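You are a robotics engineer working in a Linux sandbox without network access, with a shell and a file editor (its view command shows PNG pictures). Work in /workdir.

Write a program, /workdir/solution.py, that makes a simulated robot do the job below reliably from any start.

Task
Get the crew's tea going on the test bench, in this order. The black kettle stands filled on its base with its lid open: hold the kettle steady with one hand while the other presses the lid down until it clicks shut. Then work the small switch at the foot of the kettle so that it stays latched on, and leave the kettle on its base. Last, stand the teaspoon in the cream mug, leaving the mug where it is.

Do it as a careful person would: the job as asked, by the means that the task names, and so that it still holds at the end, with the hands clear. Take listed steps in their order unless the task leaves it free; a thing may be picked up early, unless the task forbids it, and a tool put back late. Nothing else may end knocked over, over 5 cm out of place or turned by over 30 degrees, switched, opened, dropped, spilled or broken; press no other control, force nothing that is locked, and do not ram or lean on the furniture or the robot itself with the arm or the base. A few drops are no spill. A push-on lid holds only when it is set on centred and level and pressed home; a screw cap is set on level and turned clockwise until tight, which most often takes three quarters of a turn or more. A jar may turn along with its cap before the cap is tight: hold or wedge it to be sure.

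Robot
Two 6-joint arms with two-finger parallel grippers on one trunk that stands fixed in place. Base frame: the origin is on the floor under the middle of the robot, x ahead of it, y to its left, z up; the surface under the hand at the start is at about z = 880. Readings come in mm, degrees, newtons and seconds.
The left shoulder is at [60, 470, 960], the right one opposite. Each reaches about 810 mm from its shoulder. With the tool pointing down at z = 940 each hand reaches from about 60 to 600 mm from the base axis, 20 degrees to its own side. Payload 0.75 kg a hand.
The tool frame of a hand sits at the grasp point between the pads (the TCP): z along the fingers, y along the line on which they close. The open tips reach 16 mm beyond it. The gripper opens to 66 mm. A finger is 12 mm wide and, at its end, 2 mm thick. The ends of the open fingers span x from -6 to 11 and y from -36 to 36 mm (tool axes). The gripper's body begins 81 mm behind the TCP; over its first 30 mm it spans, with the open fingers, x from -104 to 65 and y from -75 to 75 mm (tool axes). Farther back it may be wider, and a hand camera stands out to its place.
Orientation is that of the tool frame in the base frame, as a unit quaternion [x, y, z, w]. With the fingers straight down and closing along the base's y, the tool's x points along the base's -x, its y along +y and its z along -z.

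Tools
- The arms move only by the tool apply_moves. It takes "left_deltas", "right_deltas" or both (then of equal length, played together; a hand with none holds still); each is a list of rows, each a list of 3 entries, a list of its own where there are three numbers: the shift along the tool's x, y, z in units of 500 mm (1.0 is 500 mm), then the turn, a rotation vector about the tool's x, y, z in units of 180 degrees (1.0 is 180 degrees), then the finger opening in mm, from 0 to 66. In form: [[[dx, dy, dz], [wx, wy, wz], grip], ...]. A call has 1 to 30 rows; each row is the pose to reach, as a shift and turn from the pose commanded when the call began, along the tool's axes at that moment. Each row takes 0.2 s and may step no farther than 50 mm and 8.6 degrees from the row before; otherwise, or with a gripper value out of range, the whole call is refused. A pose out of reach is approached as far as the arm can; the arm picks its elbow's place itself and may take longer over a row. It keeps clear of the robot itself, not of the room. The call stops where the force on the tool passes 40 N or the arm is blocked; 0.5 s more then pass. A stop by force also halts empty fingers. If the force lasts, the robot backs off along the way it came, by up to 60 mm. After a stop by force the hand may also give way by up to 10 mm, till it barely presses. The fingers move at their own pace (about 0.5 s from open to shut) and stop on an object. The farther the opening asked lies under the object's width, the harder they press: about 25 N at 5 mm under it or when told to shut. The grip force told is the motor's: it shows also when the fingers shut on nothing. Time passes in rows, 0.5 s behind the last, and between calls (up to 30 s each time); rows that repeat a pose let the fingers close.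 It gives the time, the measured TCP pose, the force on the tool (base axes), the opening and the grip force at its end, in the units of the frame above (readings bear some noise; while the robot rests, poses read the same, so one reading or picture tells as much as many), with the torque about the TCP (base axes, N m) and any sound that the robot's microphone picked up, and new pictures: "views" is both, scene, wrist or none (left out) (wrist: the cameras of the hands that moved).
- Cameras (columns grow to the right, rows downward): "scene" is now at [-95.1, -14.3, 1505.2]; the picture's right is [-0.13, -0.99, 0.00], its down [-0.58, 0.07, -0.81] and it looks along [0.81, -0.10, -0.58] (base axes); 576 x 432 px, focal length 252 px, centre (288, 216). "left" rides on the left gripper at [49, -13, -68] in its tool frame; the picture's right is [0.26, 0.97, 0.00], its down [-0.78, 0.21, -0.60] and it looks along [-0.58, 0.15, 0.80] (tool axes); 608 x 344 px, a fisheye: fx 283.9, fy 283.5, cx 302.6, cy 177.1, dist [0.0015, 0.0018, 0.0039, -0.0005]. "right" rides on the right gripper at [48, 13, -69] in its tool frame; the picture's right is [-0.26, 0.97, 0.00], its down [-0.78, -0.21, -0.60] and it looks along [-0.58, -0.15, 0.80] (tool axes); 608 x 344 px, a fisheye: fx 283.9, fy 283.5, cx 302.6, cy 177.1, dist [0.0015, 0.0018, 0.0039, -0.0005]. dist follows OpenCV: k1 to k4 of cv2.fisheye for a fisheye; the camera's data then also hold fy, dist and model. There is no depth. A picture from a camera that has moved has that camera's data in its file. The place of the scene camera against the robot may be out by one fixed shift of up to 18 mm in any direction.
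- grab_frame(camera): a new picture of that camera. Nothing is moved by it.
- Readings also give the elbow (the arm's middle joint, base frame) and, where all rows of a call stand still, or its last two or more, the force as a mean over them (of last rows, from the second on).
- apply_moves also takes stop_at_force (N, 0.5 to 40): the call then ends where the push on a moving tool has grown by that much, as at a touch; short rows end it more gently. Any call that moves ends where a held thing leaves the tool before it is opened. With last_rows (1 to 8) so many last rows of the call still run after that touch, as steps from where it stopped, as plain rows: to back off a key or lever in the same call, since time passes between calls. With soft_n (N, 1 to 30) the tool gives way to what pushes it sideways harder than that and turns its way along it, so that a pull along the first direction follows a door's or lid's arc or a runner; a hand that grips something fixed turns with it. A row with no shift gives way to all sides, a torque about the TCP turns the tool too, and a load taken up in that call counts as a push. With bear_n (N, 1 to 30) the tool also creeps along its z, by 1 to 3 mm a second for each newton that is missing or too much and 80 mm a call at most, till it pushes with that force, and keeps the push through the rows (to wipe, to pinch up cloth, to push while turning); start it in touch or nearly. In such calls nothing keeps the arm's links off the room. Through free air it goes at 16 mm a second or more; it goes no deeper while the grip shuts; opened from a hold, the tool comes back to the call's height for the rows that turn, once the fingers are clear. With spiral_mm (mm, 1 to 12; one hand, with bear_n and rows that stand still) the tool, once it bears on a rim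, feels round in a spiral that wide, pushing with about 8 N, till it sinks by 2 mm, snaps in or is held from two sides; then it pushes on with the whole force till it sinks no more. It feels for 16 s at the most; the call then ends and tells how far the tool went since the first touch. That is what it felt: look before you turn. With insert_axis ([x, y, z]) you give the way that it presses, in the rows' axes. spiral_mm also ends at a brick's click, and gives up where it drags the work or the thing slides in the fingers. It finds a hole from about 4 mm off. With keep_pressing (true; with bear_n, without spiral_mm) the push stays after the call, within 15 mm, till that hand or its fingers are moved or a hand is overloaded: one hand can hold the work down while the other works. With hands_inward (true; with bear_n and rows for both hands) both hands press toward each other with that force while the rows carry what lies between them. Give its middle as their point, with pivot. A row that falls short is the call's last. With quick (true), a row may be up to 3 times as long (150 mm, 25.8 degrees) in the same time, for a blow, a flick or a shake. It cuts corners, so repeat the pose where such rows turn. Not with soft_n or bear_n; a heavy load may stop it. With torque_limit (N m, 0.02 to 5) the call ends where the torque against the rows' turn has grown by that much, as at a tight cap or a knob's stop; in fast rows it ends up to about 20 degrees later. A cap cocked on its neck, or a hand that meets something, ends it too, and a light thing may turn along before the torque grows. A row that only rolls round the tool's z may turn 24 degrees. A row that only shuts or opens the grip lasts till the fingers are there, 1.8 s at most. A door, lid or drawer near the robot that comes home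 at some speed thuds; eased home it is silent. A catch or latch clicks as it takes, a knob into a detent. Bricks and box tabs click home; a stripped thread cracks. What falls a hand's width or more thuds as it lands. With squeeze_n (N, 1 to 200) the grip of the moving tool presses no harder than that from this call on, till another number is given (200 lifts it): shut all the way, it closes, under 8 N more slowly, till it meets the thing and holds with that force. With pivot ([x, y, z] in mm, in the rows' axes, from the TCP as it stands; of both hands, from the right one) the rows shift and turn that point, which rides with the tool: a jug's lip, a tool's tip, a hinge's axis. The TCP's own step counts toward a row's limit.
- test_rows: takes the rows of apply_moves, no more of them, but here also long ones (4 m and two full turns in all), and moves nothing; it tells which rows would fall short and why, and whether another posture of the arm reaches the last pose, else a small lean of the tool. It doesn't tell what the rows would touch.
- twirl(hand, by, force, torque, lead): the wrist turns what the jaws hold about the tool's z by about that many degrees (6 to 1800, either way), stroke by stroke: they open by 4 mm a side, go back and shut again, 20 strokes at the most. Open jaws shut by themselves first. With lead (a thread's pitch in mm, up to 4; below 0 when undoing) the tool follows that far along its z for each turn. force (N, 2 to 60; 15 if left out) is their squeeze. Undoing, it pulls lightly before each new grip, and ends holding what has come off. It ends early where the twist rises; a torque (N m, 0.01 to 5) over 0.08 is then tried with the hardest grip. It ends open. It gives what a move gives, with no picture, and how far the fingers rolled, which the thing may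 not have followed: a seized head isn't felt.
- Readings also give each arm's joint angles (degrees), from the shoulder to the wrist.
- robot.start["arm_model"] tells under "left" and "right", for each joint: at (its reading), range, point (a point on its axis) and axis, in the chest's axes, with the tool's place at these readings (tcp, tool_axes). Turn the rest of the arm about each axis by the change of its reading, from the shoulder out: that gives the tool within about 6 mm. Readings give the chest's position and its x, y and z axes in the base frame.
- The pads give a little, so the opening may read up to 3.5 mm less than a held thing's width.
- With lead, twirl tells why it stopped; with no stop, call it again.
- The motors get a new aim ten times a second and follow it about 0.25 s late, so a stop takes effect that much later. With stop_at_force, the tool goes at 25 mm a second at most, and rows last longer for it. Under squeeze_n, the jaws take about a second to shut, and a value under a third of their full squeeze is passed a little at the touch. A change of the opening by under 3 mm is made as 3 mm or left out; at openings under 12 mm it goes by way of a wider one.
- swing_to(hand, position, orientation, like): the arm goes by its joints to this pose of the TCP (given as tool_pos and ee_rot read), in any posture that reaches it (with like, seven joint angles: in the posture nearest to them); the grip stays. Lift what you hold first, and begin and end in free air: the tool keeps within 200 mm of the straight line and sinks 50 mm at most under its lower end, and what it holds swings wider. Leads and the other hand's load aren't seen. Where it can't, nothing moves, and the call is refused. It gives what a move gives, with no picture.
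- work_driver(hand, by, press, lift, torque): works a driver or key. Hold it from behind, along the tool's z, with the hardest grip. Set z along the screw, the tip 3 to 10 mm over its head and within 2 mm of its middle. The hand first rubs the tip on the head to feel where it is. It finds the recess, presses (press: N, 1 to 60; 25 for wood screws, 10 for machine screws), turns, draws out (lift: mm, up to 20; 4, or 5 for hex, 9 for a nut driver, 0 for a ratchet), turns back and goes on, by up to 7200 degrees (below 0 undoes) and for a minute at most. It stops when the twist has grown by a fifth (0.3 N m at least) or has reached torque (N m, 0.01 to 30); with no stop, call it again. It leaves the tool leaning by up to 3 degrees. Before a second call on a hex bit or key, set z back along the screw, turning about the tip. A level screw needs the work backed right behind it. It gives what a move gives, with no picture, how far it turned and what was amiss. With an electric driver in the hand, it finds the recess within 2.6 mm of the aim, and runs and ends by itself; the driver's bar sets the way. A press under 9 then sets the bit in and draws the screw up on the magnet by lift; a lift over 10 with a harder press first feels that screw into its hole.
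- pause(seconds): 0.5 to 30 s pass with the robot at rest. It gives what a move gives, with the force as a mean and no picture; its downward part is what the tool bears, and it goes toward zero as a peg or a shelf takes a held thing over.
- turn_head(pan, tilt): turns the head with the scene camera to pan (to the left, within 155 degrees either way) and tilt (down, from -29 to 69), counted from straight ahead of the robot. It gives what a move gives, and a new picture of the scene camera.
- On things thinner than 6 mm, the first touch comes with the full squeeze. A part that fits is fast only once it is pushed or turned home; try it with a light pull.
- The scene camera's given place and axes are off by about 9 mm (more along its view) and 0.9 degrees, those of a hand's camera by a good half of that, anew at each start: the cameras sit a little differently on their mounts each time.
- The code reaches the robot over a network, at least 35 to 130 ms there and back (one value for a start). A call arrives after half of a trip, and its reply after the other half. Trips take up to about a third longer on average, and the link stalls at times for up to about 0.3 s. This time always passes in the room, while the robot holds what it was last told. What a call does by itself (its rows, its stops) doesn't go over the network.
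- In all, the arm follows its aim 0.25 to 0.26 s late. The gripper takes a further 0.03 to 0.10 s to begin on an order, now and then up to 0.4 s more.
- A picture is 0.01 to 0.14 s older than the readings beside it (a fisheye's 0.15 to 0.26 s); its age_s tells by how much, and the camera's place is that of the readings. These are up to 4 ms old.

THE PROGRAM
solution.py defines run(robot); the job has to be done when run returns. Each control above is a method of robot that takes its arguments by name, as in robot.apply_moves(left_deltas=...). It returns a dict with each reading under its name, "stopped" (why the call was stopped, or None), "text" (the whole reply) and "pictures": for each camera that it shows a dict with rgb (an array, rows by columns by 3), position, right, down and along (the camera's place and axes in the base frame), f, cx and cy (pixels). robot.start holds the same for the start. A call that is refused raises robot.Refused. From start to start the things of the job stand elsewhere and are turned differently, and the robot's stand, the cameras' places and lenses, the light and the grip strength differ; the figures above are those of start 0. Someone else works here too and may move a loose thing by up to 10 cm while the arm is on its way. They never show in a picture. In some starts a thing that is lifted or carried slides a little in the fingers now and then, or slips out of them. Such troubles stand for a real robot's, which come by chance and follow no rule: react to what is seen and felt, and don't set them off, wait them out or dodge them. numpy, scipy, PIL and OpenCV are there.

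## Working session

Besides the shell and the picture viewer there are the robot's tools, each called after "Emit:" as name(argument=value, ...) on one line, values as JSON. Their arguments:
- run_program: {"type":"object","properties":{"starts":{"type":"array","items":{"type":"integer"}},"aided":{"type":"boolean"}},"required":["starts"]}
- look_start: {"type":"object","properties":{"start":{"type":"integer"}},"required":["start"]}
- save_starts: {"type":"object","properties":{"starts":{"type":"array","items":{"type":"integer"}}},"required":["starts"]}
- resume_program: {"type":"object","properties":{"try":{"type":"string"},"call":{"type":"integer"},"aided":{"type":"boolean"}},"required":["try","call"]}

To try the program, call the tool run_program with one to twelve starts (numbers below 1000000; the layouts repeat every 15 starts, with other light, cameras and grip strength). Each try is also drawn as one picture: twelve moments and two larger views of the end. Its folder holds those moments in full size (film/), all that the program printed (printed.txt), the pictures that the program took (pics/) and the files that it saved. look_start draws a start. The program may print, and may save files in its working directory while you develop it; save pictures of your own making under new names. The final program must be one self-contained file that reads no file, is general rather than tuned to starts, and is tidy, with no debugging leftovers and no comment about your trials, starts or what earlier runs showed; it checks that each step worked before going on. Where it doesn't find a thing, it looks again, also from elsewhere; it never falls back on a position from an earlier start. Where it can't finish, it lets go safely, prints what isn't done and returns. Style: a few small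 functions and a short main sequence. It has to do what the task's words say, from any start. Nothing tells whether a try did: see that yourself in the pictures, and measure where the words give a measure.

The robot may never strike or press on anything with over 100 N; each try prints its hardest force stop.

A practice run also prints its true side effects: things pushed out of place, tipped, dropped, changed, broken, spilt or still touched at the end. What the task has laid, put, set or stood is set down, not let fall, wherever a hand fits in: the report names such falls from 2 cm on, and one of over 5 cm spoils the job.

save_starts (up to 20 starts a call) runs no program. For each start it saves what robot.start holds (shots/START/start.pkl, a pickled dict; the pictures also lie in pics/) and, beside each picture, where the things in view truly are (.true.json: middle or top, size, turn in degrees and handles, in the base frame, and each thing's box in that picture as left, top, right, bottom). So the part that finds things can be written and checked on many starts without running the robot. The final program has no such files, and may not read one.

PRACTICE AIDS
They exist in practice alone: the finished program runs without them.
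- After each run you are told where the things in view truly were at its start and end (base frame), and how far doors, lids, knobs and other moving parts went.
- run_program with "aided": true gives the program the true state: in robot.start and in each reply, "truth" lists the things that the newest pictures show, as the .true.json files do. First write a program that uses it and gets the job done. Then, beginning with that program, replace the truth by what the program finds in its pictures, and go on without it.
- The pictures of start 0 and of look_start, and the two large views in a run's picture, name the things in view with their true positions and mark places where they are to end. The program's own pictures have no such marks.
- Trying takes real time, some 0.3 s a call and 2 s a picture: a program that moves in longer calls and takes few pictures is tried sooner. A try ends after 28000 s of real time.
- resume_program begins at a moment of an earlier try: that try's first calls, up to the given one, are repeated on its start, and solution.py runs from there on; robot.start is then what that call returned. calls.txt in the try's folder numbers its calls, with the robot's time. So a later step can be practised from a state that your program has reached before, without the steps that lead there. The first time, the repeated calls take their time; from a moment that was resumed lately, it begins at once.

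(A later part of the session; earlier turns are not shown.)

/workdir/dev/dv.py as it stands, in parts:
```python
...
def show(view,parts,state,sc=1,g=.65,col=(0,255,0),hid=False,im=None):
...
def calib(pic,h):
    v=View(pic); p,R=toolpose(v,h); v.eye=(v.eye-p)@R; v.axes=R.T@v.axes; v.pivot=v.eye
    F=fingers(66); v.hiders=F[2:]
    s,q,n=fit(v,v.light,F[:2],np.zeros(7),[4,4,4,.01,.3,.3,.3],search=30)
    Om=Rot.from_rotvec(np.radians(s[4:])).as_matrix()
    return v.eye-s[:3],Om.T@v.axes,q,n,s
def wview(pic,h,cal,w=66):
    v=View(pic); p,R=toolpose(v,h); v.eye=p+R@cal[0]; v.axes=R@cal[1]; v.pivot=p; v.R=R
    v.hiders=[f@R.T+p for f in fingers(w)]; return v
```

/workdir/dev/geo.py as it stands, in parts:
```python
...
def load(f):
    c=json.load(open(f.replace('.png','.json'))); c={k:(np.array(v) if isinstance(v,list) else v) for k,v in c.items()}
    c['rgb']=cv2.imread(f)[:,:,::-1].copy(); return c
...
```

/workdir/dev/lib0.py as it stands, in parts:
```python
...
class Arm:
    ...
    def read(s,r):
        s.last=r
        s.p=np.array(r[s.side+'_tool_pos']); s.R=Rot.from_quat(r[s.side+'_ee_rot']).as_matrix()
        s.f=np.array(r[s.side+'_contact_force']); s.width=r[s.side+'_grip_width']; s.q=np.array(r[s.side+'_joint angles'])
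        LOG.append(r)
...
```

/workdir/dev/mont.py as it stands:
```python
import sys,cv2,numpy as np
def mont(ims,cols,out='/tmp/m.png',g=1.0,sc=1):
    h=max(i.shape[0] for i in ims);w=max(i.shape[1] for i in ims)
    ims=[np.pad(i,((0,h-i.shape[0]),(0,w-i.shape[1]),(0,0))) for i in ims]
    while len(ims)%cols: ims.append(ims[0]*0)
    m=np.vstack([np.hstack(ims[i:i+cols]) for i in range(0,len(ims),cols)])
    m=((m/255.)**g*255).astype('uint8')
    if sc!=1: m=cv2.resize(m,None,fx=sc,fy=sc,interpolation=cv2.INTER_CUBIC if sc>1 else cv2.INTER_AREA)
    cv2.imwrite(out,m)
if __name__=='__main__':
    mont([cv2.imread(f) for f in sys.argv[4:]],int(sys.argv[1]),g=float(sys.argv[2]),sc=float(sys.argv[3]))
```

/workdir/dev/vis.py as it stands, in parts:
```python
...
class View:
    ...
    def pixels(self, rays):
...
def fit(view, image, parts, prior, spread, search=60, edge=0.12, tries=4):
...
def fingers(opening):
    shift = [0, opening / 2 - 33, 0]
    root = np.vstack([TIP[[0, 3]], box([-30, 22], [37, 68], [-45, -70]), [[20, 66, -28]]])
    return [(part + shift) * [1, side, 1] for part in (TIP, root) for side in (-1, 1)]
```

View /tmp/m.png

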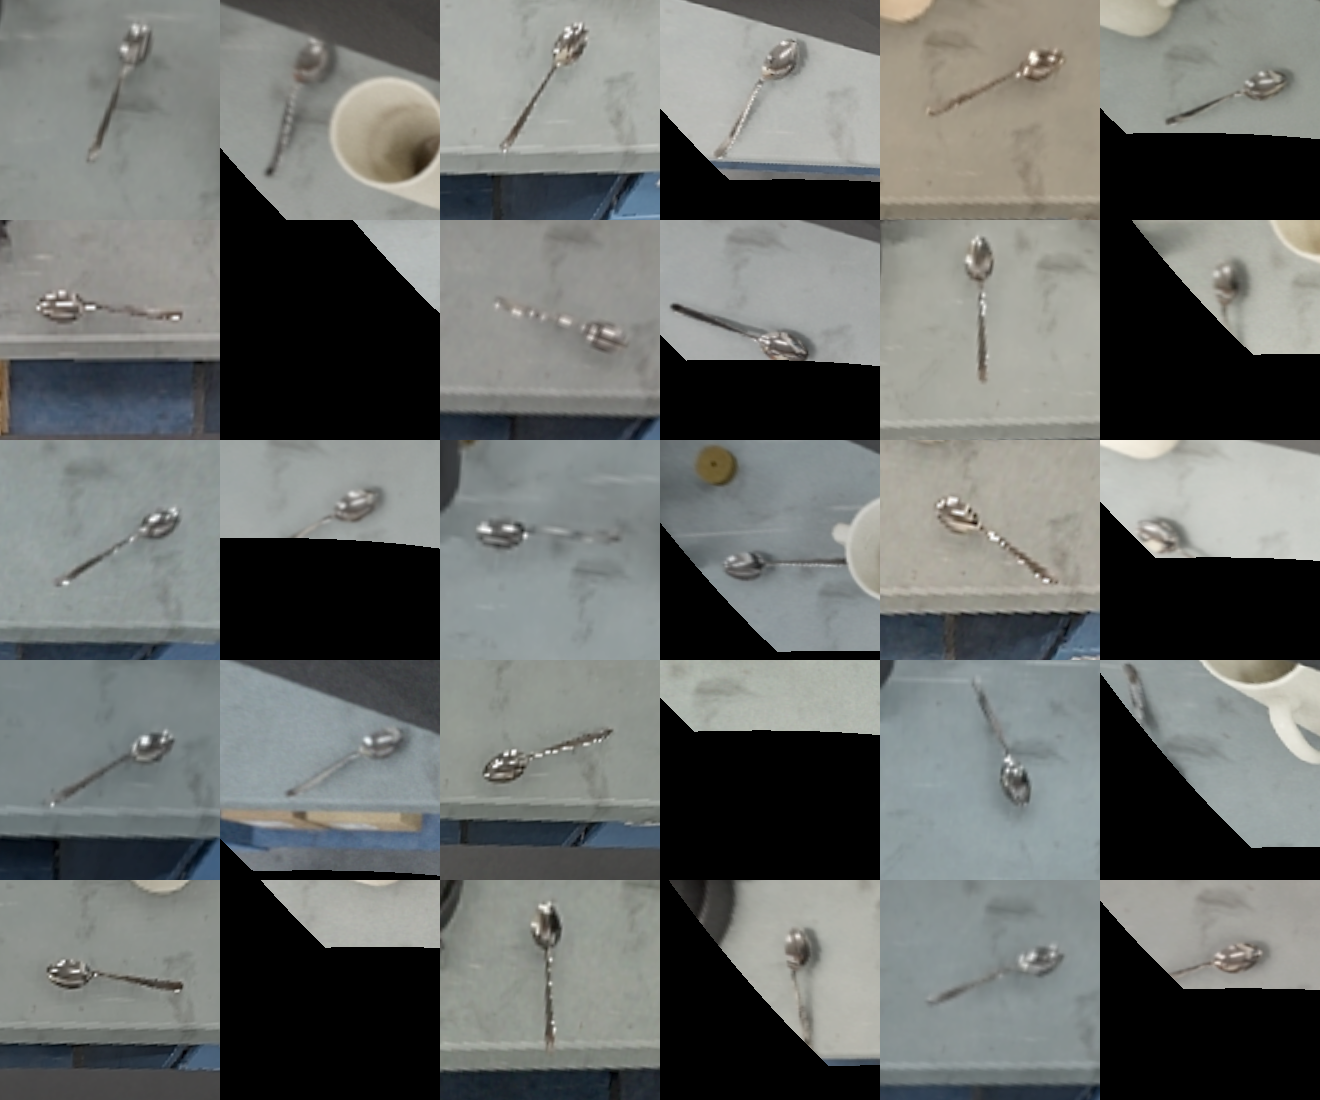

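```bash
cd /workdir/dev; cat > t5.py <<'E'
from dv import *
ims=[]
for n in range(0,30,2):
    d=pickle.load(open(f'../shots/{n}/start.pkl','rb'))
    T={t['name']:t for t in json.load(open(glob.glob(f'../shots/{n}/pics/*scene.true.json')[0]))['things']}
    c=np.array(T['mug']['centre']);a=np.radians(T['mug']['yaw']); c[:2]-=19*np.array([np.cos(a),np.sin(a)])
    for cam in('scene','right'):
        v=View(d['pictures'][cam])
        u,w=v.pixels(c-v.eye); h=v.f*90/np.linalg.norm(c-v.eye)
        if not np.isfinite(u): u,w=0,0
        M=np.array([[110/h,0,110-u*110/h],[0,110/h,110-w*110/h]])
        ims.append(cv2.warpAffine(v.rgb[...,::-1].astype('uint8'),M,(220,220),flags=cv2.INTER_CUBIC))
mont(ims,6,g=1)
E
python3 t5.py
```

```text
(no output)
```

View /tmp/m.png

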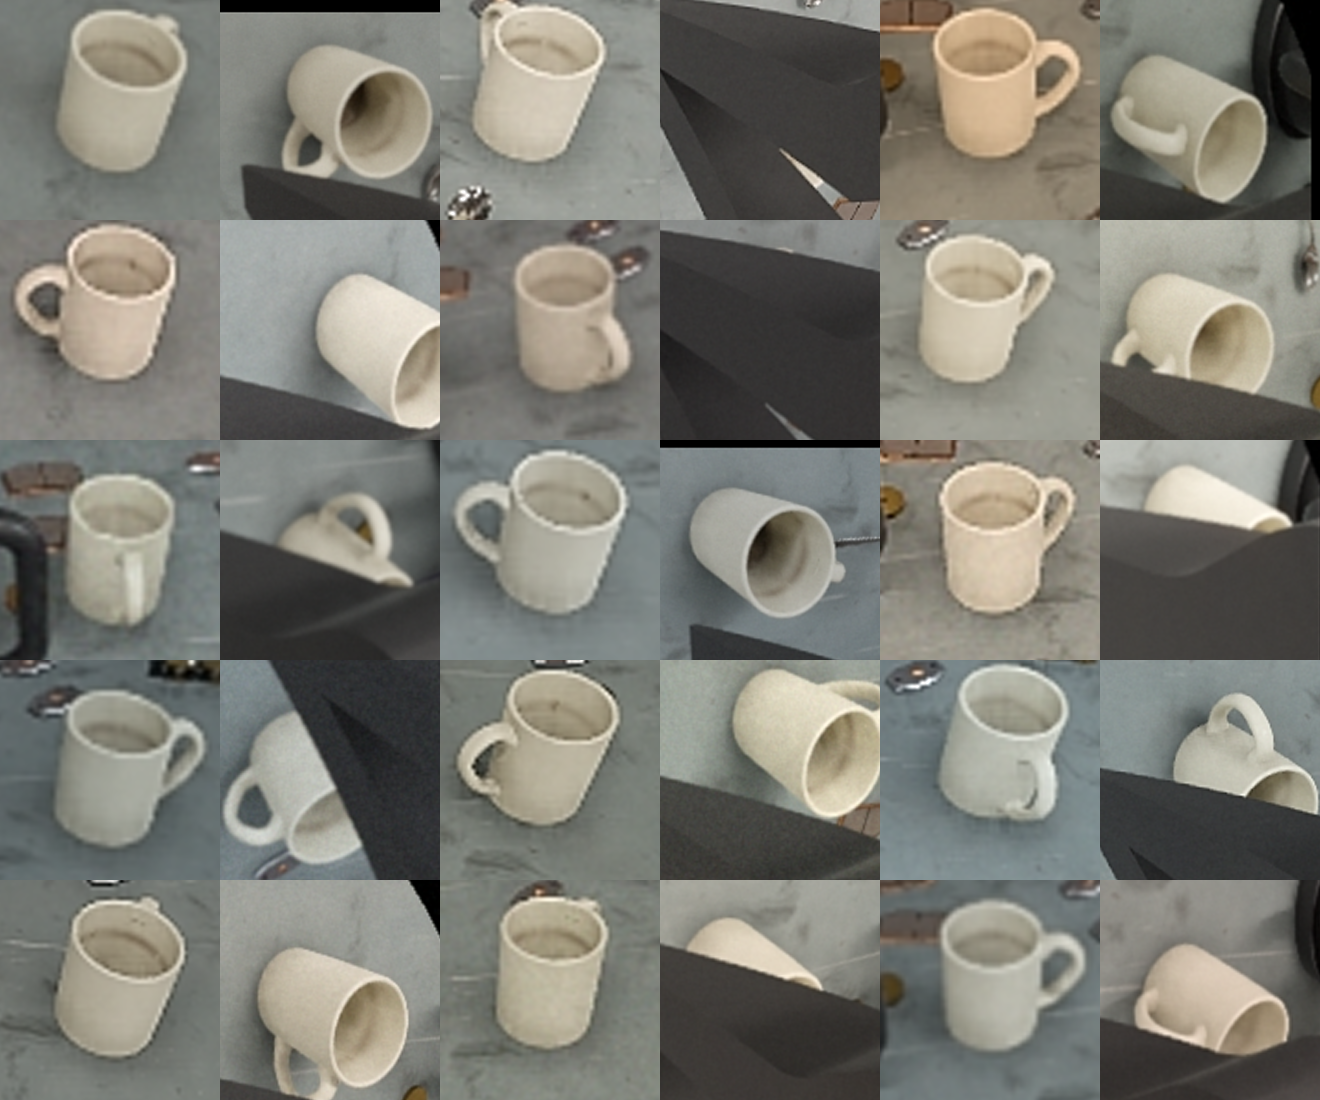

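```bash
cd /workdir/dev; cat > t6.py <<'E'
from dv import *
ims=[]
for n in (0,18,5):
    d=pickle.load(open(f'../shots/{n}/start.pkl','rb'))
    for h in('left','right'):
        pic=d['pictures'][h]
        cal=calib(pic,h); print(n,h,cal[2:])
        v=wview(pic,h,cal); F=v.hiders; v.hiders=F[2:]
        ims.append(show(v,F[:2],np.zeros(7),hid=True))
mont(ims,2)
E
python3 t6.py
```

```text
0 left (np.float64(0.6644295302013423), np.int64(99), array([ 0.3, -1.1,  8.6,  0. , -0. ,  0.2,  0.1]))
0 right (np.float64(1.0), np.int64(99), array([ 1.6,  1.8, -2.9,  0. , -0.2,  0.1,  0. ]))
18 left (np.float64(0.5338345864661654), np.int64(71), array([ 4.8, -7.3, -0.6, -0. ,  0.3,  0.1, -0.4]))
18 right (np.float64(0.6494845360824743), np.int64(63), array([ 2.7,  1.1, -7.1, -0. ,  0.2,  0.1, -0.3]))
5 left (np.float64(0.9107142857142857), np.int64(102), array([ 5.7,  1.2, -4.1, -0. ,  0.2,  0.3, -0.2]))
5 right (np.float64(0.7686567164179104), np.int64(103), array([ 3.7,  2.6,  1. , -0. ,  0.2,  0.2, -0.2]))
```

View /tmp/m.png

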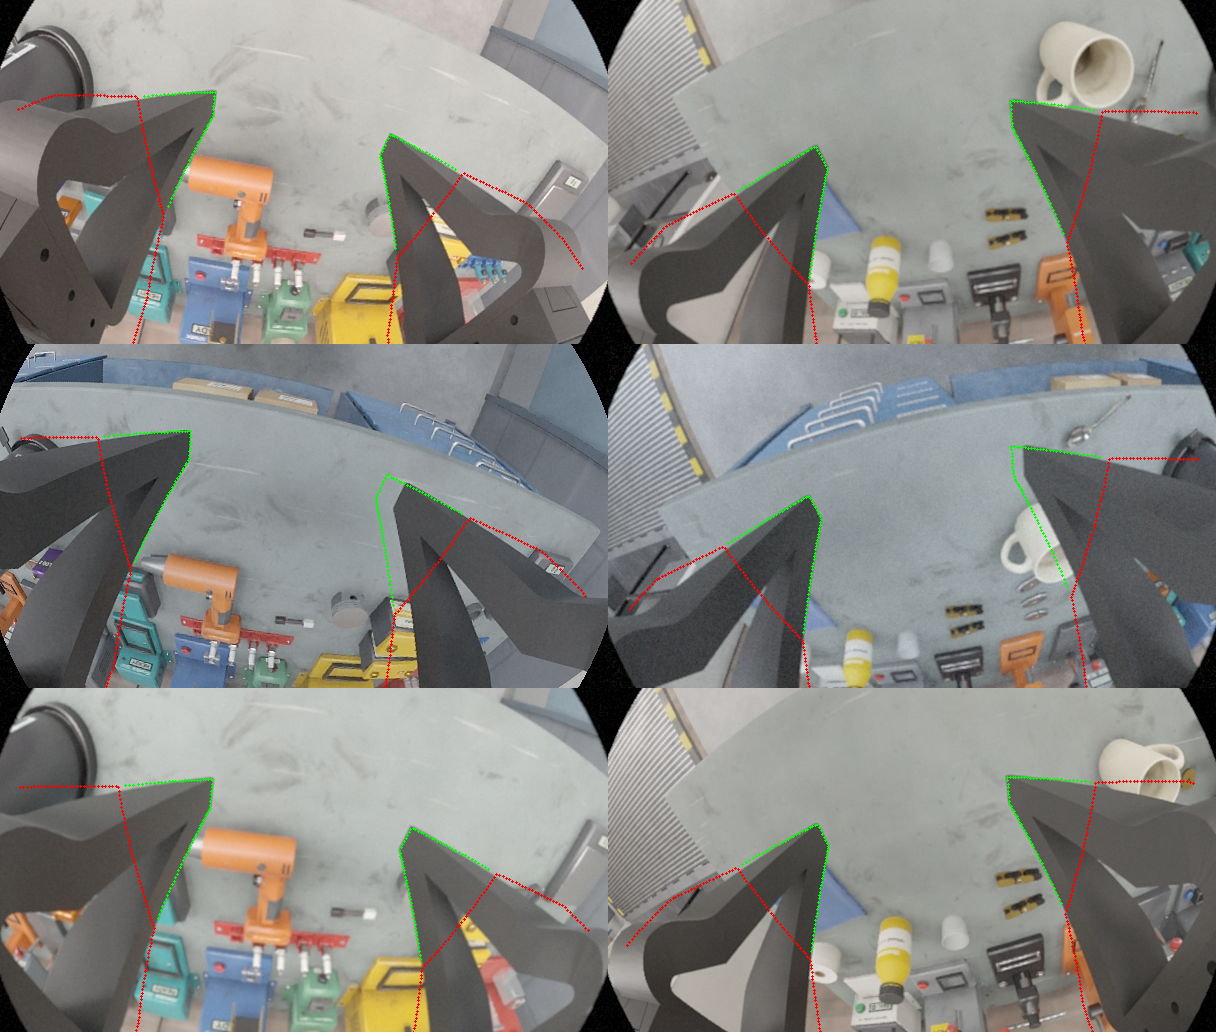

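```bash
cd /workdir/dev; cat > t7.py <<'E'
from dv import *
S=[]
for n in range(0,55,2):
    d=pickle.load(open(f'../shots/{n}/start.pkl','rb'))
    for h in('left','right'):
        pic=d['pictures'][h]
        v=View(pic); p=np.array(d[h+'_tool_pos']);R=Rot.from_quat(d[h+'_ee_rot']).as_matrix(); v.eye=(v.eye-p)@R; v.axes=R.T@v.axes; v.pivot=v.eye
        F=fingers(66); v.hiders=[f+[0,0,7] for f in F[2:]]
        rs=[fit(v,v.light,F[:2],np.r_[v.axes[:,2]*z,0,0,0,0],[4,4,4,.01,.3,.3,.3],search=36,tries=2) for z in(-8,0,8)]
        s,q,c=max(rs,key=lambda r:r[1]); S.append(s)
        print(n,h,round(q,2),c,s[:3],s[:3]@v.axes,v.eye,pic['f'],d[h+'_grip_width'])
S=np.array(S);print(S.mean(0),S.std(0))
E
time python3 t7.py
```

```text
0 left 0.84 80 [ 3.2 -4.2  1.2] [-3.3 -4.1 -1.6] [ 48.3 -12.7 -67.8] 283.9 66.0
0 right 1.0 84 [ 2.1  1.3 -2.8] [ 0.8 -0.2 -3.6] [ 48.4  12.  -68.9] 283.9 66.0
2 left 0.77 88 [-5.   5.9  9.7] [ 4.4 -0.7 11.5] [ 47.2 -12.5 -69. ] 283.9 66.0
2 right 0.94 94 [4.8 2.1 1.1] [ 0.8 -4.8 -2.2] [ 48.6  12.2 -68.9] 283.9 66.0
4 left 0.98 87 [ 2.7 -0.4  0. ] [ 0.3 -2.2 -1.6] [ 47.8 -12.3 -68.9] 283.9 66.0
4 right 1.0 88 [-1.1  1.7  2.5] [ 1.9 -1.   2.4] [ 47.5  12.2 -68.8] 283.9 66.0
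6 left 0.99 86 [ 2.3  2.8 -2.3] [ 3.3  0.1 -2.7] [ 47.5 -12.9 -68.9] 283.9 65.9
6 right 1.0 85 [ 2.6 -0.  -3. ] [-0.7 -0.2 -3.9] [ 48.7  12.7 -68.9] 283.9 65.9
8 left 0.79 89 [-7.6 -2.4 10.4] [-4.2 -0.8 12.3] [ 48.1 -12.7 -68.9] 283.9 66.1
8 right 0.99 87 [ 6.1  1.6 -5.8] [-0.  -1.6 -8.4] [ 47.9  13.  -69. ] 283.9 66.1
10 left 0.97 92 [-8.1  1.9  5.1] [-0.2  3.6  9. ] [ 47.4 -12.5 -68.7] 283.9 66.0
10 right 0.96 87 [ 3.1 -4.5 -2.3] [-5.1 -0.2 -2.9] [ 48.2  12.  -68.7] 283.9 66.0
12 left 0.95 86 [-2.2 -4.8  2. ] [-5.2 -0.5  2.1] [ 47.4 -13.  -68.7] 283.9 66.0
12 right 1.0 88 [-6.2  0.8  1.7] [2.3 3.6 4.8] [ 48.7  12.5 -68.9] 283.9 66.0
14 left 0.98 88 [-2.8 -2.2  3.8] [-2.8 -0.5  4.3] [ 47.4 -12.1 -69.1] 283.9 66.0
14 right 1.0 76 [-1.6  1.6 -8. ] [ 1.9  5.7 -5.8] [ 48.   11.8 -68.6] 283.9 66.0
16 left 0.98 80 [ 1.9 -1.2 -5.3] [-0.7  1.5 -5.5] [ 47.9 -13.  -69. ] 283.9 66.0
16 right 0.93 99 [ 9.1  2.8 -3. ] [ 0.4 -5.8 -8.1] [ 48.5  13.1 -68.8] 283.9 66.0
18 left 0.98 86 [  7.9  -4.7 -10.2] [ -2.5  -1.  -13.5] [ 47.9 -12.8 -68.9] 283.9 65.9
18 right 1.0 74 [  4.9   3.4 -11.7] [  2.    2.4 -12.7] [ 48.5  12.7 -69. ] 283.9 65.9
20 left 0.96 85 [-3.  -1.7  1.7] [-2.4  0.9  2.9] [ 47.1 -12.9 -68.7] 283.9 66.0
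20 right 0.96 82 [ 0.3 -0.4 -1.9] [-0.4  1.  -1.6] [ 48.5  12.7 -69.1] 283.9 66.0
22 left 1.0 75 [ 1.  -1.8 -8.9] [-1.5  4.2 -8. ] [ 47.5 -13.  -69.1] 283.9 65.9
22 right 1.0 78 [ 2.6  4.9 -7.3] [ 4.1  1.3 -8.1] [ 48.3  12.7 -69.2] 283.9 65.9
24 left 1.0 87 [ 1.9  0.9 -2.2] [ 1.3  0.  -2.7] [ 47.3 -12.4 -69. ] 283.9 66.0
24 right 0.99 88 [-0.7 -0.5  2.7] [-0.3 -1.   2.6] [ 48.3  12.1 -69.1] 283.9 66.0
26 left 0.96 87 [ 0.  -1.   4.4] [-1.  -2.9  3.4] [ 47.8 -13.  -69.2] 283.9 66.0
26 right 1.0 82 [-2.6 -0.3 -2.5] [ 0.3  3.6 -0.5] [ 48.5  13.3 -69. ] 283.9 66.0
28 left 0.72 92 [4.1 7.  0.1] [ 7.9 -1.8 -1.2] [ 47.3 -13.  -68.8] 283.9 65.9
28 right 0.8 90 [-5.2  3.9  5.8] [ 5.1 -0.2  7.1] [ 48.3  12.8 -68.8] 283.9 65.9
30 left 0.98 81 [ 2.6 -1.9 -5.1] [-1.1  0.7 -5.9] [ 47.6 -12.7 -69. ] 283.9 66.0
30 right 1.0 80 [-4.7 -2.  -8.2] [-0.7  9.  -3.6] [ 48.2  12.5 -69. ] 283.9 66.0
32 left 0.98 86 [ 2.  -2.3 -0.3] [-1.7 -1.8 -1.7] [ 48.3 -12.5 -68.9] 283.9 66.1
32 right 1.0 90 [-4.7 -1.5  0.9] [-0.3  3.4  3.7] [ 47.5  13.1 -68.5] 283.9 66.1
34 left 0.79 92 [-4.4  3.4  7.3] [ 2.1 -0.2  8.9] [ 48.1 -13.  -69.1] 283.9 65.9
34 right 0.98 92 [ 7.9 -0.7 -9.4] [ -2.7  -0.3 -12. ] [ 47.6  13.1 -68.7] 283.9 65.9
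36 left 1.0 84 [-1.1  1.3 -1.6] [ 1.   2.1 -0.4] [ 47.  -12.5 -68.8] 283.9 66.0
36 right 0.99 85 [-1.3 -0.8  0.5] [-0.4  0.9  1.3] [ 48.7  12.  -69.1] 283.9 66.0
38 left 0.95 82 [-2.   0.3  0.3] [-0.2  1.4  1.5] [ 48.2 -12.2 -69. ] 283.9 65.9
38 right 1.0 96 [2.2 2.  4.1] [ 1.4 -4.5  1.7] [ 47.4  12.3 -68.8] 283.9 65.9
40 left 1.0 79 [-2.9 -2.2 -5.4] [-2.8  5.  -3. ] [ 47.9 -12.7 -68.9] 283.9 66.0
40 right 0.97 86 [2.3 5.2 0.7] [ 4.4 -3.2 -1.5] [ 47.8  13.  -69.1] 283.9 66.0
42 left 0.81 73 [-3.7  3.4 -2. ] [2.3 4.7 1. ] [ 47.9 -13.  -69. ] 283.9 65.9
42 right 0.93 95 [ 6.1  0.8 -0.1] [-0.8 -4.8 -3.7] [ 48.2  13.2 -69.1] 283.9 65.9
44 left 0.82 89 [-8.8 -3.7  8.9] [-5.8  0.8 11.7] [ 48.2 -13.  -69.1] 283.9 65.9
44 right 1.0 82 [-0.   2.1 -4. ] [ 2.1  2.  -3.6] [ 47.6  13.3 -69. ] 283.9 65.9
46 left 0.99 76 [ 1.1 -1.6 -7.9] [-1.2  3.5 -7.3] [ 48.2 -12.7 -69.2] 283.9 65.9
46 right 1.0 84 [  7.6  -3.  -10.9] [ -4.8   1.3 -12.7] [ 47.4  13.2 -69.1] 283.9 65.9
48 left 1.0 79 [-2.4 -2.  -4.6] [-2.5  4.2 -2.7] [ 48.3 -12.5 -69. ] 283.9 66.1
48 right 0.94 88 [-5.  -3.4  3.6] [-2.   2.4  6.3] [ 46.9  12.9 -68.6] 283.9 66.1
50 left 0.83 86 [ 7.5  4.9 -3.4] [ 6.6 -2.8 -6.3] [ 49.9 -13.2 -67.2] 283.9 65.9
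50 right 0.98 88 [-2.   1.8  2.7] [ 2.3 -0.5  3. ] [ 47.7  12.1 -69. ] 283.9 65.9
52 left 0.99 85 [-5.1 -2.7 -1.1] [-3.9  4.   1.7] [ 47.8 -12.5 -69.4] 283.9 65.9
52 right 0.8 75 [ 4.2  1.2 -0.6] [ 0.1 -3.2 -3.1] [ 47.5  12.1 -68.7] 283.9 65.9
54 left 0.98 88 [-0.1 -5.5  2.5] [-5.3 -2.6  1.3] [ 48.2 -12.3 -69.3] 283.9 66.1
54 right 0.99 86 [-1.7 -1.1  0.2] [-0.7  1.4  1.3] [ 47.2  12.5 -68.9] 283.9 66.1
[ 0.1  0.1 -1.  -0.   0.   0.1 -0. ] [4.3 2.9 5.1 0.  0.1 0.1 0.2]
real	0m14.001s
user	0m13.947s
sys	0m0.037s
```

```bash
mkdir -p /workdir/src; cd /workdir/src; cat > a_geo.py <<'E'
"""Shut the kettle's lid, switch the kettle on and stand the teaspoon in the mug.

Units are mm and degrees; poses are 4x4 matrices in the base frame. The fingers lie some way from
where the motors read them, so each thing is measured again by the hand's own camera as it nears.
"""
import cv2
import numpy as np
from scipy.ndimage import map_coordinates, maximum_filter
from scipy.optimize import least_squares
from scipy.spatial.transform import Rotation as Rot

BENCH = 880.0
UP = np.array([0.0, 0.0, 1.0])


class Trouble(Exception):
    """A step could not be carried out."""


# ---------------------------------------------------------------- geometry

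def unit(v):
    return v / (np.linalg.norm(v, axis=-1, keepdims=True) + 1e-12)


def frame(position=(0, 0, 0), rotation=np.eye(3)):
    pose = np.eye(4)
    pose[:3, :3], pose[:3, 3] = rotation, position
    return pose


def shift(x=0.0, y=0.0, z=0.0):
    return frame((x, y, z))


def turn(axis, degrees):
    return frame(rotation=Rot.from_euler(axis, degrees, degrees=True).as_matrix())


def aim(heading, dip, roll):
    """Tool pointing to `heading` and `dip` below level; at roll 0 its camera is underneath."""
    return turn("z", heading) @ turn("y", dip + 90) @ turn("z", roll)


def apply(pose, points):
    return np.asarray(points, float) @ pose[:3, :3].T + pose[:3, 3]


def moved_to(pose, position):
    return frame(position, pose[:3, :3])


def heading_of(pose):
    return np.degrees(np.arctan2(pose[1, 0], pose[0, 0]))


def gap(a, b):
    """Distance and angle between two poses."""
    return np.linalg.norm(a[:3, 3] - b[:3, 3]), np.degrees(Rot.from_matrix(a[:3, :3].T @ b[:3, :3]).magnitude())


def between(a, b, part):
    spin = Rot.from_matrix(a[:3, :3].T @ b[:3, :3]).as_rotvec()
    return frame(a[:3, 3] + part * (b - a)[:3, 3], a[:3, :3] @ Rot.from_rotvec(part * spin).as_matrix())


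def ring(radius, z, y=0.0, n=48):
    a = np.linspace(0, 2 * np.pi, n, endpoint=False)
    return np.c_[radius * np.cos(a), y + radius * np.sin(a), np.full(n, z)]


def lathe(*profile, y=0.0):
    return np.vstack([ring(radius, z, y) for radius, z in profile])


def box(xs, ys, zs):
    return np.array([[x, y, z] for x in xs for y in ys for z in zs], float)


E
cat > b_shapes.py <<'E'
# ---------------------------------------------------------------- shapes, as lists of convex parts

BALL = np.vstack([ring(np.cos(a), np.sin(a), n=16) for a in np.radians(range(-80, 81, 20))])

# The kettle's frame is on the bench under its axis, with the handle toward -y.
KETTLE_BODY = [lathe((89.5, 0), (89.5, 25)), lathe((78.3, 24), (70.1, 118), (58.4, 212))]
HANDLE_LINE = [(-55, 194), (-97, 197), (-115, 190), (-123, 171), (-127, 86), (-119, 68), (-100, 60), (-68, 60)]
HANDLE_GRIP = np.array([0.0, -124.0, 160.0])
SWITCH = turn("z", 210)
SWITCH_TOP = np.array([116.0, 0.0, 41.0])
HINGE = shift(0, -62, 215)
LID_OPEN = 82.0
KNOB = np.array([0.0, 75.5, 22.5])

MUG_RADIUS, MUG_HEIGHT, MUG_FLOOR = 39.0, 95.0, 8.0
MUG = [lathe((MUG_RADIUS - 3, 0), (MUG_RADIUS, 5), (MUG_RADIUS, MUG_HEIGHT))]


def kettle_shape(lid_angle):
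    spout = np.array([[0, 80.6, 212], [25, 54, 212], [-25, 54, 212], [0, 60, 170]])
    handle = [np.vstack([11 * BALL + [0, *a], 11 * BALL + [0, *b]]) for a, b in zip(HANDLE_LINE, HANDLE_LINE[1:])]
    switch = [box([97.6, 127.3], [-12.8, 12.8], [38.8, 41.2]), box([70, 100], [-7, 7], [35, 41])]
    disc = np.minimum(lathe((58.4, -4.6), (58.4, 1.8), (35, 6.3), (5, 8.9), y=63.5), [99, 105.4, 99])
    lid = [apply(HINGE @ turn("x", lid_angle), part) for part in (disc, BALL * [13, 13, 5] + KNOB)]
    return [*KETTLE_BODY, spout, *handle, *(apply(SWITCH, part) for part in switch), *lid]


def finger_shape(opening):
    """The two fingertips, then the two finger roots, in the tool frame."""
    tip = np.array([[16.0, 48.0, -14.0], [8.4, 33.6, 16.5], [-1.2, 33.1, 15.8], [-14.9, 36.7, -24.0]])
    root = np.vstack([tip[[0, 3]], box([-30, 22], [37, 68], [-45, -70]), [[20, 66, -28]]])
    return [(part + [0, opening / 2 - 33, 0]) * [1, side, 1] for part in (tip, root) for side in (-1, 1)]


E
cat > c_vis.py <<'E'
# ---------------------------------------------------------------- fitting shapes to pictures

class View:
    """A picture with its camera. `pivot` is the point about which the camera's aim may be off."""

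    def __init__(self, picture, offset=(0, 0, 0), pivot=None, hiders=()):
        self.lens = picture
        self.axes = Rot.from_matrix(np.c_[picture["right"], picture["down"], picture["along"]]).as_matrix()
        self.eye = picture["position"] + self.axes @ offset
        self.pivot = self.eye if pivot is None else pivot
        self.hiders = hiders
        self.f = picture["f"]
        self.colour = np.log(picture["rgb"].astype(np.float32) + 12)
        self.light = cv2.GaussianBlur(self.colour.max(2), (0, 0), 0.8)
        self.not_cream = cv2.GaussianBlur(self.colour @ np.float32([-2, -0.5, 1.5]), (0, 0), 0.8)

    def pixels(self, rays):
        x, y, z = np.moveaxis(rays @ self.axes, -1, 0)
        lens = self.lens
        if "dist" in lens:
            r = np.hypot(x, y) + 1e-9
            t = np.arctan2(r, z)
            scale = np.where(t < 1.03, t * np.polyval([*lens["dist"][::-1], 1], t * t) / r, np.nan)
        else:
            scale = 1 / np.where(z > 0, z, np.nan)
        return lens["cx"] + self.f * x * scale, lens["cy"] + lens.get("fy", self.f) * y * scale

    def sample(self, image, rays):
        u, v = self.pixels(rays)
        return map_coordinates(image, np.nan_to_num([v, u], nan=-9), order=1, cval=np.nan)

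    def contrast(self, image, rays, normals, width):
        """How much the image rises across an outline, from `width` pixels inside to as many outside."""
        across = normals * width / self.f
        return np.nan_to_num(self.sample(image, rays + across) - self.sample(image, rays - across))

    def edges(self, image, rays, normals, reach):
        """Offset and height of the best rising edge within `reach` pixels of each outline point."""
        offsets = np.arange(-reach - 1, reach + 1.1, 0.5) / self.f
        line = self.sample(image, rays[:, None] + offsets[:, None] * normals[:, None])
        rise, offsets = line[:, 4:] - line[:, :-4], offsets[2:-2]
        seen = np.isfinite(rise[:, len(offsets) // 2])
        rise = np.nan_to_num(rise)
        best = (rise * (1 - 0.5 * (offsets / offsets[-1]) ** 2)).argmax(1)
        return offsets[best], rise[np.arange(len(best)), best], seen


def cone(rays):
    """Corner rays and outward wall normals of the cone of sight around a convex part."""
    axis = unit(unit(rays).mean(0))
    side = unit(np.cross(axis, [0.31, 0.53, 0.79]))
    flat = rays @ np.c_[side, np.cross(axis, side)] / np.maximum(rays @ axis, 1)[:, None]
    corners = rays[cv2.convexHull(flat.astype(np.float32), returnPoints=False).ravel()]
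    walls = unit(np.cross(corners, np.roll(corners, -1, 0)))
    return corners, -walls * np.sign(walls @ axis)[:, None]


def outline(view, shape, pose, step=0.015):
    """Points and outward normals along the visible silhouette of a shape."""
    cones = [cone(apply(pose, part) - view.eye) for part in shape]
    covers = [(walls, -0.001) for _, walls in cones] + [(cone(part - view.eye)[1], 0.02) for part in view.hiders]
    points, normals = [], []
    for i, (corners, walls) in enumerate(cones):
        ends = np.roll(corners, -1, 0)
        run = np.r_[0, np.cumsum(np.linalg.norm(unit(ends) - unit(corners), axis=1))]
        at = np.interp(np.arange(step / 2, run[-1], step), run, np.arange(len(run)))
        k = at.astype(int)
        rays = corners[k] + (at - k)[:, None] * (ends - corners)[k]
        free = np.ones(len(k), bool)
        for cover, margin in covers[:i] + covers[i + 1:]:
            free &= (unit(rays) @ cover.T).max(1) > margin
        points.append(view.eye + rays[free])
        normals.append(walls[k][free])
    return np.vstack(points), np.vstack(normals)


def nudged(pose, change, pivot):
    """A pose after a shift (3 numbers), a turn about its own z (1) and a tilt about the pivot (3)."""
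    tilt = frame(pivot, Rot.from_rotvec(np.radians(change[4:])).as_matrix()) @ frame(-pivot)
    return tilt @ frame(change[:3]) @ pose @ turn("z", change[3])


def refine(view, image, shape, guess, spread, change):
    """Pull the outline onto the edges near it. Gives the change, and which points in sight match."""
    for reach in (12, 8, 5, 3, 2):
        pose = nudged(guess, change, view.pivot)
        points, normals = outline(view, shape, pose)
        offsets, rise, seen = view.edges(image, unit(points - view.eye), normals, reach)
        own = apply(np.linalg.inv(pose), points)
        weight = np.clip(rise / 0.12, 0, 1) * seen

        def misfit(c):
            rays = unit(apply(nudged(guess, c, view.pivot), own) - view.eye)
            off = (np.sum(rays * normals, 1) - offsets) * view.f / max(reach / 4, 0.7)
            return np.r_[0.5 * weight * np.sign(off) * np.sqrt(np.log1p(off ** 2)), c / spread]

        change = least_squares(misfit, change, x_scale=spread, max_nfev=12).x
    return change, ((weight > 0.5) & (abs(offsets) * view.f <= 1.5))[seen]


def fit(view, image, shape, guess, spread, search=60, tries=3):
    """Pose of a shape that is dark in `image`, near a guess, and the share of its outline that matches."""
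    spread = np.array(spread, float)
    points, normals = outline(view, shape, guess, step=0.025)
    if len(points) < 12:
        return guess, 0.0
    rays, middle = unit(points - view.eye), points.mean(0) - view.eye
    side = unit(np.cross(middle, view.axes[:, 0]))
    grid = np.arange(-search, search + 1, 3) / view.f
    spins = np.stack(np.meshgrid(grid, grid), -1) @ [side, unit(np.cross(middle, side))]
    rise = view.contrast(image, rays + np.cross(spins[:, :, None], rays), normals, 4)
    score = np.clip(rise / 0.36, -0.3, 1).sum(-1)
    starts = [np.r_[np.cross(spins[peak], middle), 0, 0, 0, 0] for peak in peaks(score, tries)]
    results = [refine(view, image, shape, guess, spread, start) for start in starts]
    change, matches = max(results, key=lambda r: r[1].sum() - np.sum((r[0] / spread) ** 2))
    return nudged(guess, change, view.pivot), matches.sum() / max(len(matches), 40)


def peaks(score, count):
    tops = [tuple(at) for at in np.argwhere(score == maximum_filter(score, 5))]
    return sorted(tops, key=lambda at: -score[at])[:count]


def camera_offset(picture, tool):
    """Where a hand camera really sits, along its own axes, as told by the open fingertips."""
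    fingers = finger_shape(66)
    view = View(picture, hiders=[apply(tool, root + [0, 0, 7]) for root in fingers[2:]])
    guesses = [frame(depth * view.axes[:, 2]) @ tool for depth in (0, -6, 6, -12, 12)]
    fits = [fit(view, view.light, fingers[:2], guess, [4, 4, 4, 0.01, 0.01, 0.01, 0.01], 36, 2) for guess in guesses]
    seen, share = max(fits, key=lambda f: f[1])
    return view.axes.T @ (tool - seen)[:3, 3], share


E
cat > d_find.py <<'E'
# ---------------------------------------------------------------- finding the things

def upright_places(view, image, shape, count=3):
    """The places on the bench, within the arms' range, that best match a round upright shape."""
    spins = Rot.from_euler("z", np.arange(-75, 75, 0.6)[:, None], degrees=True).as_matrix()
    places, scores = [], []
    for distance in range(250, 1000, 8):
        rays_to = np.array([distance, 0, BENCH - view.eye[2]])
        points, normals = outline(view, shape, frame(view.eye + rays_to))
        rise = view.contrast(image, unit(points - view.eye) @ spins.swapaxes(1, 2), normals @ spins.swapaxes(1, 2), 2)
        place = view.eye + spins @ rays_to
        within = (abs(place[:, 0] - 430) < 270) & (abs(place[:, 1]) < 600)
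        places.append(place)
        scores.append(np.clip(rise / 0.3, -1, 1).mean(1) * within)
    return [places[i][j] for i, j in peaks(np.array(scores), count)]


def spot_kettle(view, lid_angle):
    shape, spread = kettle_shape(lid_angle), [15, 15, 5, 15, 0.3, 0.3, 0.3]
    place = upright_places(view, view.light, KETTLE_BODY)[0]
    fits = [fit(view, view.light, shape, frame(place) @ turn("z", yaw), spread, 6, 1) for yaw in (0, -25, 25, -50, 50)]
    return max(fits, key=lambda f: f[1])


def spot_mug(view):
    spread = [15, 15, 5, 0.01, 0.3, 0.3, 0.3]
    places = upright_places(view, view.not_cream, MUG)
    return max((fit(view, view.not_cream, MUG, frame(place), spread, 3, 1) for place in places), key=lambda f: f[1])


E
cd ../dev; cat > du.py <<'E'
import sys,pickle,json,glob,re,time
for f in sorted(glob.glob('/workdir/src/[a-y]_*.py')): exec(compile(open(f).read(),f,'exec'))
from mont import mont
np.set_printoptions(precision=1,suppress=True,linewidth=200)
def loadpic(f):
    c=json.load(open(f.replace('.png','.json'))); c={k:(np.array(v) if isinstance(v,list) else v) for k,v in c.items()}
    c['rgb']=cv2.imread(f)[:,:,::-1].copy(); return c
def shot(n):
    d=pickle.load(open(f'/workdir/shots/{n}/start.pkl','rb'))
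    T={t['name']:t for t in json.load(open(glob.glob(f'/workdir/shots/{n}/pics/*scene.true.json')[0]))['things']}
    return d,T
def mugc(t):
    a=np.radians(t['yaw']); return np.array(t['centre'])-[19*np.cos(a),19*np.sin(a),47]
def show(view,shape,pose,sc=1,g=.65,col=(0,255,0),im=None):
    if im is None: im=cv2.resize(((view.lens['rgb'][:,:,::-1]/255.)**g*255).astype('uint8'),None,fx=sc,fy=sc,interpolation=cv2.INTER_CUBIC)
    u,v=view.pixels(outline(view,shape,pose,step=.015/sc)[0]-view.eye)
    for a,b in zip(u,v):
        if np.isfinite(a): cv2.circle(im,(int((a+.5)*sc),int((b+.5)*sc)),1 if sc>=1 else 0,col,-1)
    return im
E
cat > t8.py <<'E'
from du import *
print(aim(30,40,100)[:3,:3]-turn('z',30)[:3,:3]@turn('y',-50)[:3,:3]@np.diag([-1,1,-1])@turn('z',100)[:3,:3])
for n in range(55):
    d,T=shot(n); v=View(d['pictures']['scene']); t=time.time()
    k,q=spot_kettle(v,82); m,qm=spot_mug(v)
    print(n,k[:3,3]-(np.array(T['kettle lid']['pivot'])+[0,62,-215]),round(heading_of(k)),round(q,2),'|',m[:3,3]-mugc(T['mug']),round(qm,2),round(time.time()-t,1))
E
python3 t8.py
```

```text
[[0. 0. 0.]
 [0. 0. 0.]
 [0. 0. 0.]]
0 [11.6 -1.3  2.2] 1 0.97 | [ 14.7 -10.7   2.4] 0.68 0.7
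1 [ 4.4 -1.6 -4.7] 0 0.98 | [ 5.5 -5.1  0.7] 0.7 0.7
2 [18.3 12.9  3.1] 0 0.93 | [26.4  7.   1.7] 0.62 0.7
3 [6.5 7.2 1.9] 0 0.96 | [13.1  0.8  0.7] 0.62 0.7
4 [22.1  0.4  1. ] 0 0.92 | [25.5 -3.5  2.5] 0.68 0.7
5 [13.8 10.1  2. ] 0 0.96 | [12.9  9.  -0.3] 0.68 0.7
6 [14.8  4.1 12.3] 0 0.98 | [25.6 -5.3  2.6] 0.65 0.7
7 [  0.3 -14.4  -3.9] 0 0.95 | [  0.2 -19.5   1.5] 0.68 0.7
8 [ 16.4 -12.   -5.7] -1 0.95 | [  7.7 -16.1   0.8] 0.65 0.7
9 [ 2.8  2.3 11.4] 0 0.96 | [11.2 -3.9  2.8] 0.72 0.7
10 [19.1 12.  -6.4] 1 0.95 | [22.6 10.   1. ] 0.68 0.7
11 [-8.6  9.9 -5.6] 0 0.95 | [-11.4   9.4   0.6] 0.68 0.7
12 [ 3.9 -4.9 -5.4] 0 0.95 | [-1.1 -4.9  1.3] 0.68 0.7
13 [2.3 7.3 6.3] -1 0.94 | [2.9 2.7 2.9] 0.65 0.8
14 [-0.4  8.4 15.8] 0 0.95 | [ 12.4 -10.    2.9] 0.7 0.8
15 [2.9 9.2 5.9] 0 0.96 | [4.7 2.1 1.7] 0.72 0.7
16 [1.3 1.8 4.9] 1 0.94 | [ 8.7 -4.3  2.6] 0.68 0.7
17 [12.   2.  -5.2] -1 0.91 | [9.2 1.4 0.7] 0.62 0.7
18 [2.1 4.3 0. ] 0 0.96 | [-1.5 -0.2  2.3] 0.6 0.7
19 [-3.5 -6.   7.3] 0 0.94 | [  3.9 -12.2   3.7] 0.68 0.7
20 [19.5  4.1  5.8] -1 0.92 | [20.6 -0.3  2.1] 0.68 0.7
21 [ 3.4  7.5 -0.9] 0 0.95 | [3.7 5.3 1. ] 0.7 0.7
22 [25.8 -5.1  2.3] 0 0.93 | [ 25.6 -12.2   3.6] 0.68 0.7
23 [10.1  1.9  4.3] 1 0.94 | [22.  -6.8  1.8] 0.62 0.7
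24 [14.8 -4.6 -5.2] -1 0.96 | [11.5 -5.6 -0.4] 0.72 0.7
25 [21.1 -0.3  4.7] -1 0.96 | [ 24.3 -10.2   2.2] 0.68 0.7
26 [4.  6.9 6.9] 0 0.93 | [17.2 -2.5  2.4] 0.68 0.7
27 [ 0.3 -7.3  1.4] 0 0.95 | [  2.  -10.8   1.6] 0.68 0.7
28 [11.   0.5 -0.4] 0 0.96 | [12.3 -4.2  2.3] 0.68 0.7
29 [ 0.9  3.9 -4.9] 1 0.93 | [7.3 1.3 2. ] 0.68 0.7
30 [-1.1  2.7  7.3] 0 0.96 | [ 1.3 -6.1  2.8] 0.72 0.7
31 [ 3.1 22.   1.5] 0 0.97 | [ 3.6 20.1  0.7] 0.7 0.6
32 [3.4 0.4 3.1] -2 0.93 | [ 1.  -4.3  0.5] 0.68 0.7
33 [-6.8  8.2 -9.7] 0 0.95 | [-366.6  369.4   -1.1] 0.65 0.7
34 [22.1  6.9 -4.9] 0 0.94 | [20.8  4.5  0.7] 0.68 0.7
35 [-0.9 -1.8  6.9] -1 0.96 | [ 0.8 -6.7  1. ] 0.68 0.7
36 [ -8.9 -11.6   2.5] 0 0.92 | [-12.3 -13.6   0.8] 0.68 0.6
37 [ 9.8 18.2 -1.4] 0 0.95 | [11.4 13.3  1. ] 0.68 0.7
38 [  7.8 -17.   -3.4] 0 0.94 | [  6.1 -22.    1. ] 0.65 0.7
39 [12.5 -1.  -8.9] 0 0.96 | [ 8.6 -0.3 -0.4] 0.72 0.7
40 [-5.1  6.8  4.4] 1 0.94 | [ 8.2 -1.9  2.4] 0.68 0.7
41 [ 9.8 -0.7  5. ] 0 0.96 | [14.4 -9.   1.9] 0.68 0.7
42 [0.6 5.1 3.9] 0 0.96 | [10.   0.8  1.5] 0.68 0.7
43 [15.   8.   7.9] 0 0.93 | [23.2  1.3  2.6] 0.68 0.7
44 [ 6.2 -0.  -6.9] -1 0.94 | [-1.1 -0.5  0.5] 0.68 0.7
45 [-13.4   9.2   4. ] 0 0.95 | [-8.4 -0.3  2.1] 0.7 0.7
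46 [7.8 8.5 5.8] 0 0.98 | [10.2  4.   2.7] 0.7 0.7
47 [0.5 3.  6.7] 0 0.93 | [ 9.7 -3.5  1. ] 0.6 0.7
48 [12.   0.5  8.6] 0 0.95 | [20.8 -9.7  3.5] 0.6 0.8
49 [16.6 13.9  6.8] -1 0.96 | [21.5  8.3  3.2] 0.68 0.8
50 [ 4.4 -0.  -0.6] 1 0.95 | [12.6 -3.9  1.5] 0.68 0.7
51 [ 9.4 -5.  15.9] -2 0.97 | [ 15.6 -15.3   2.2] 0.68 0.7
52 [ 34.9  10.7 -15. ] 0 0.95 | [21.1 15.8 -1.2] 0.65 0.7
53 [-14.9   1.4   1.8] 0 0.95 | [-14.7  -3.3   1.7] 0.62 0.7
54 [25.3 -0.4  5.2] 0 0.96 | [ 29.  -10.6   2.2] 0.72 0.7
```

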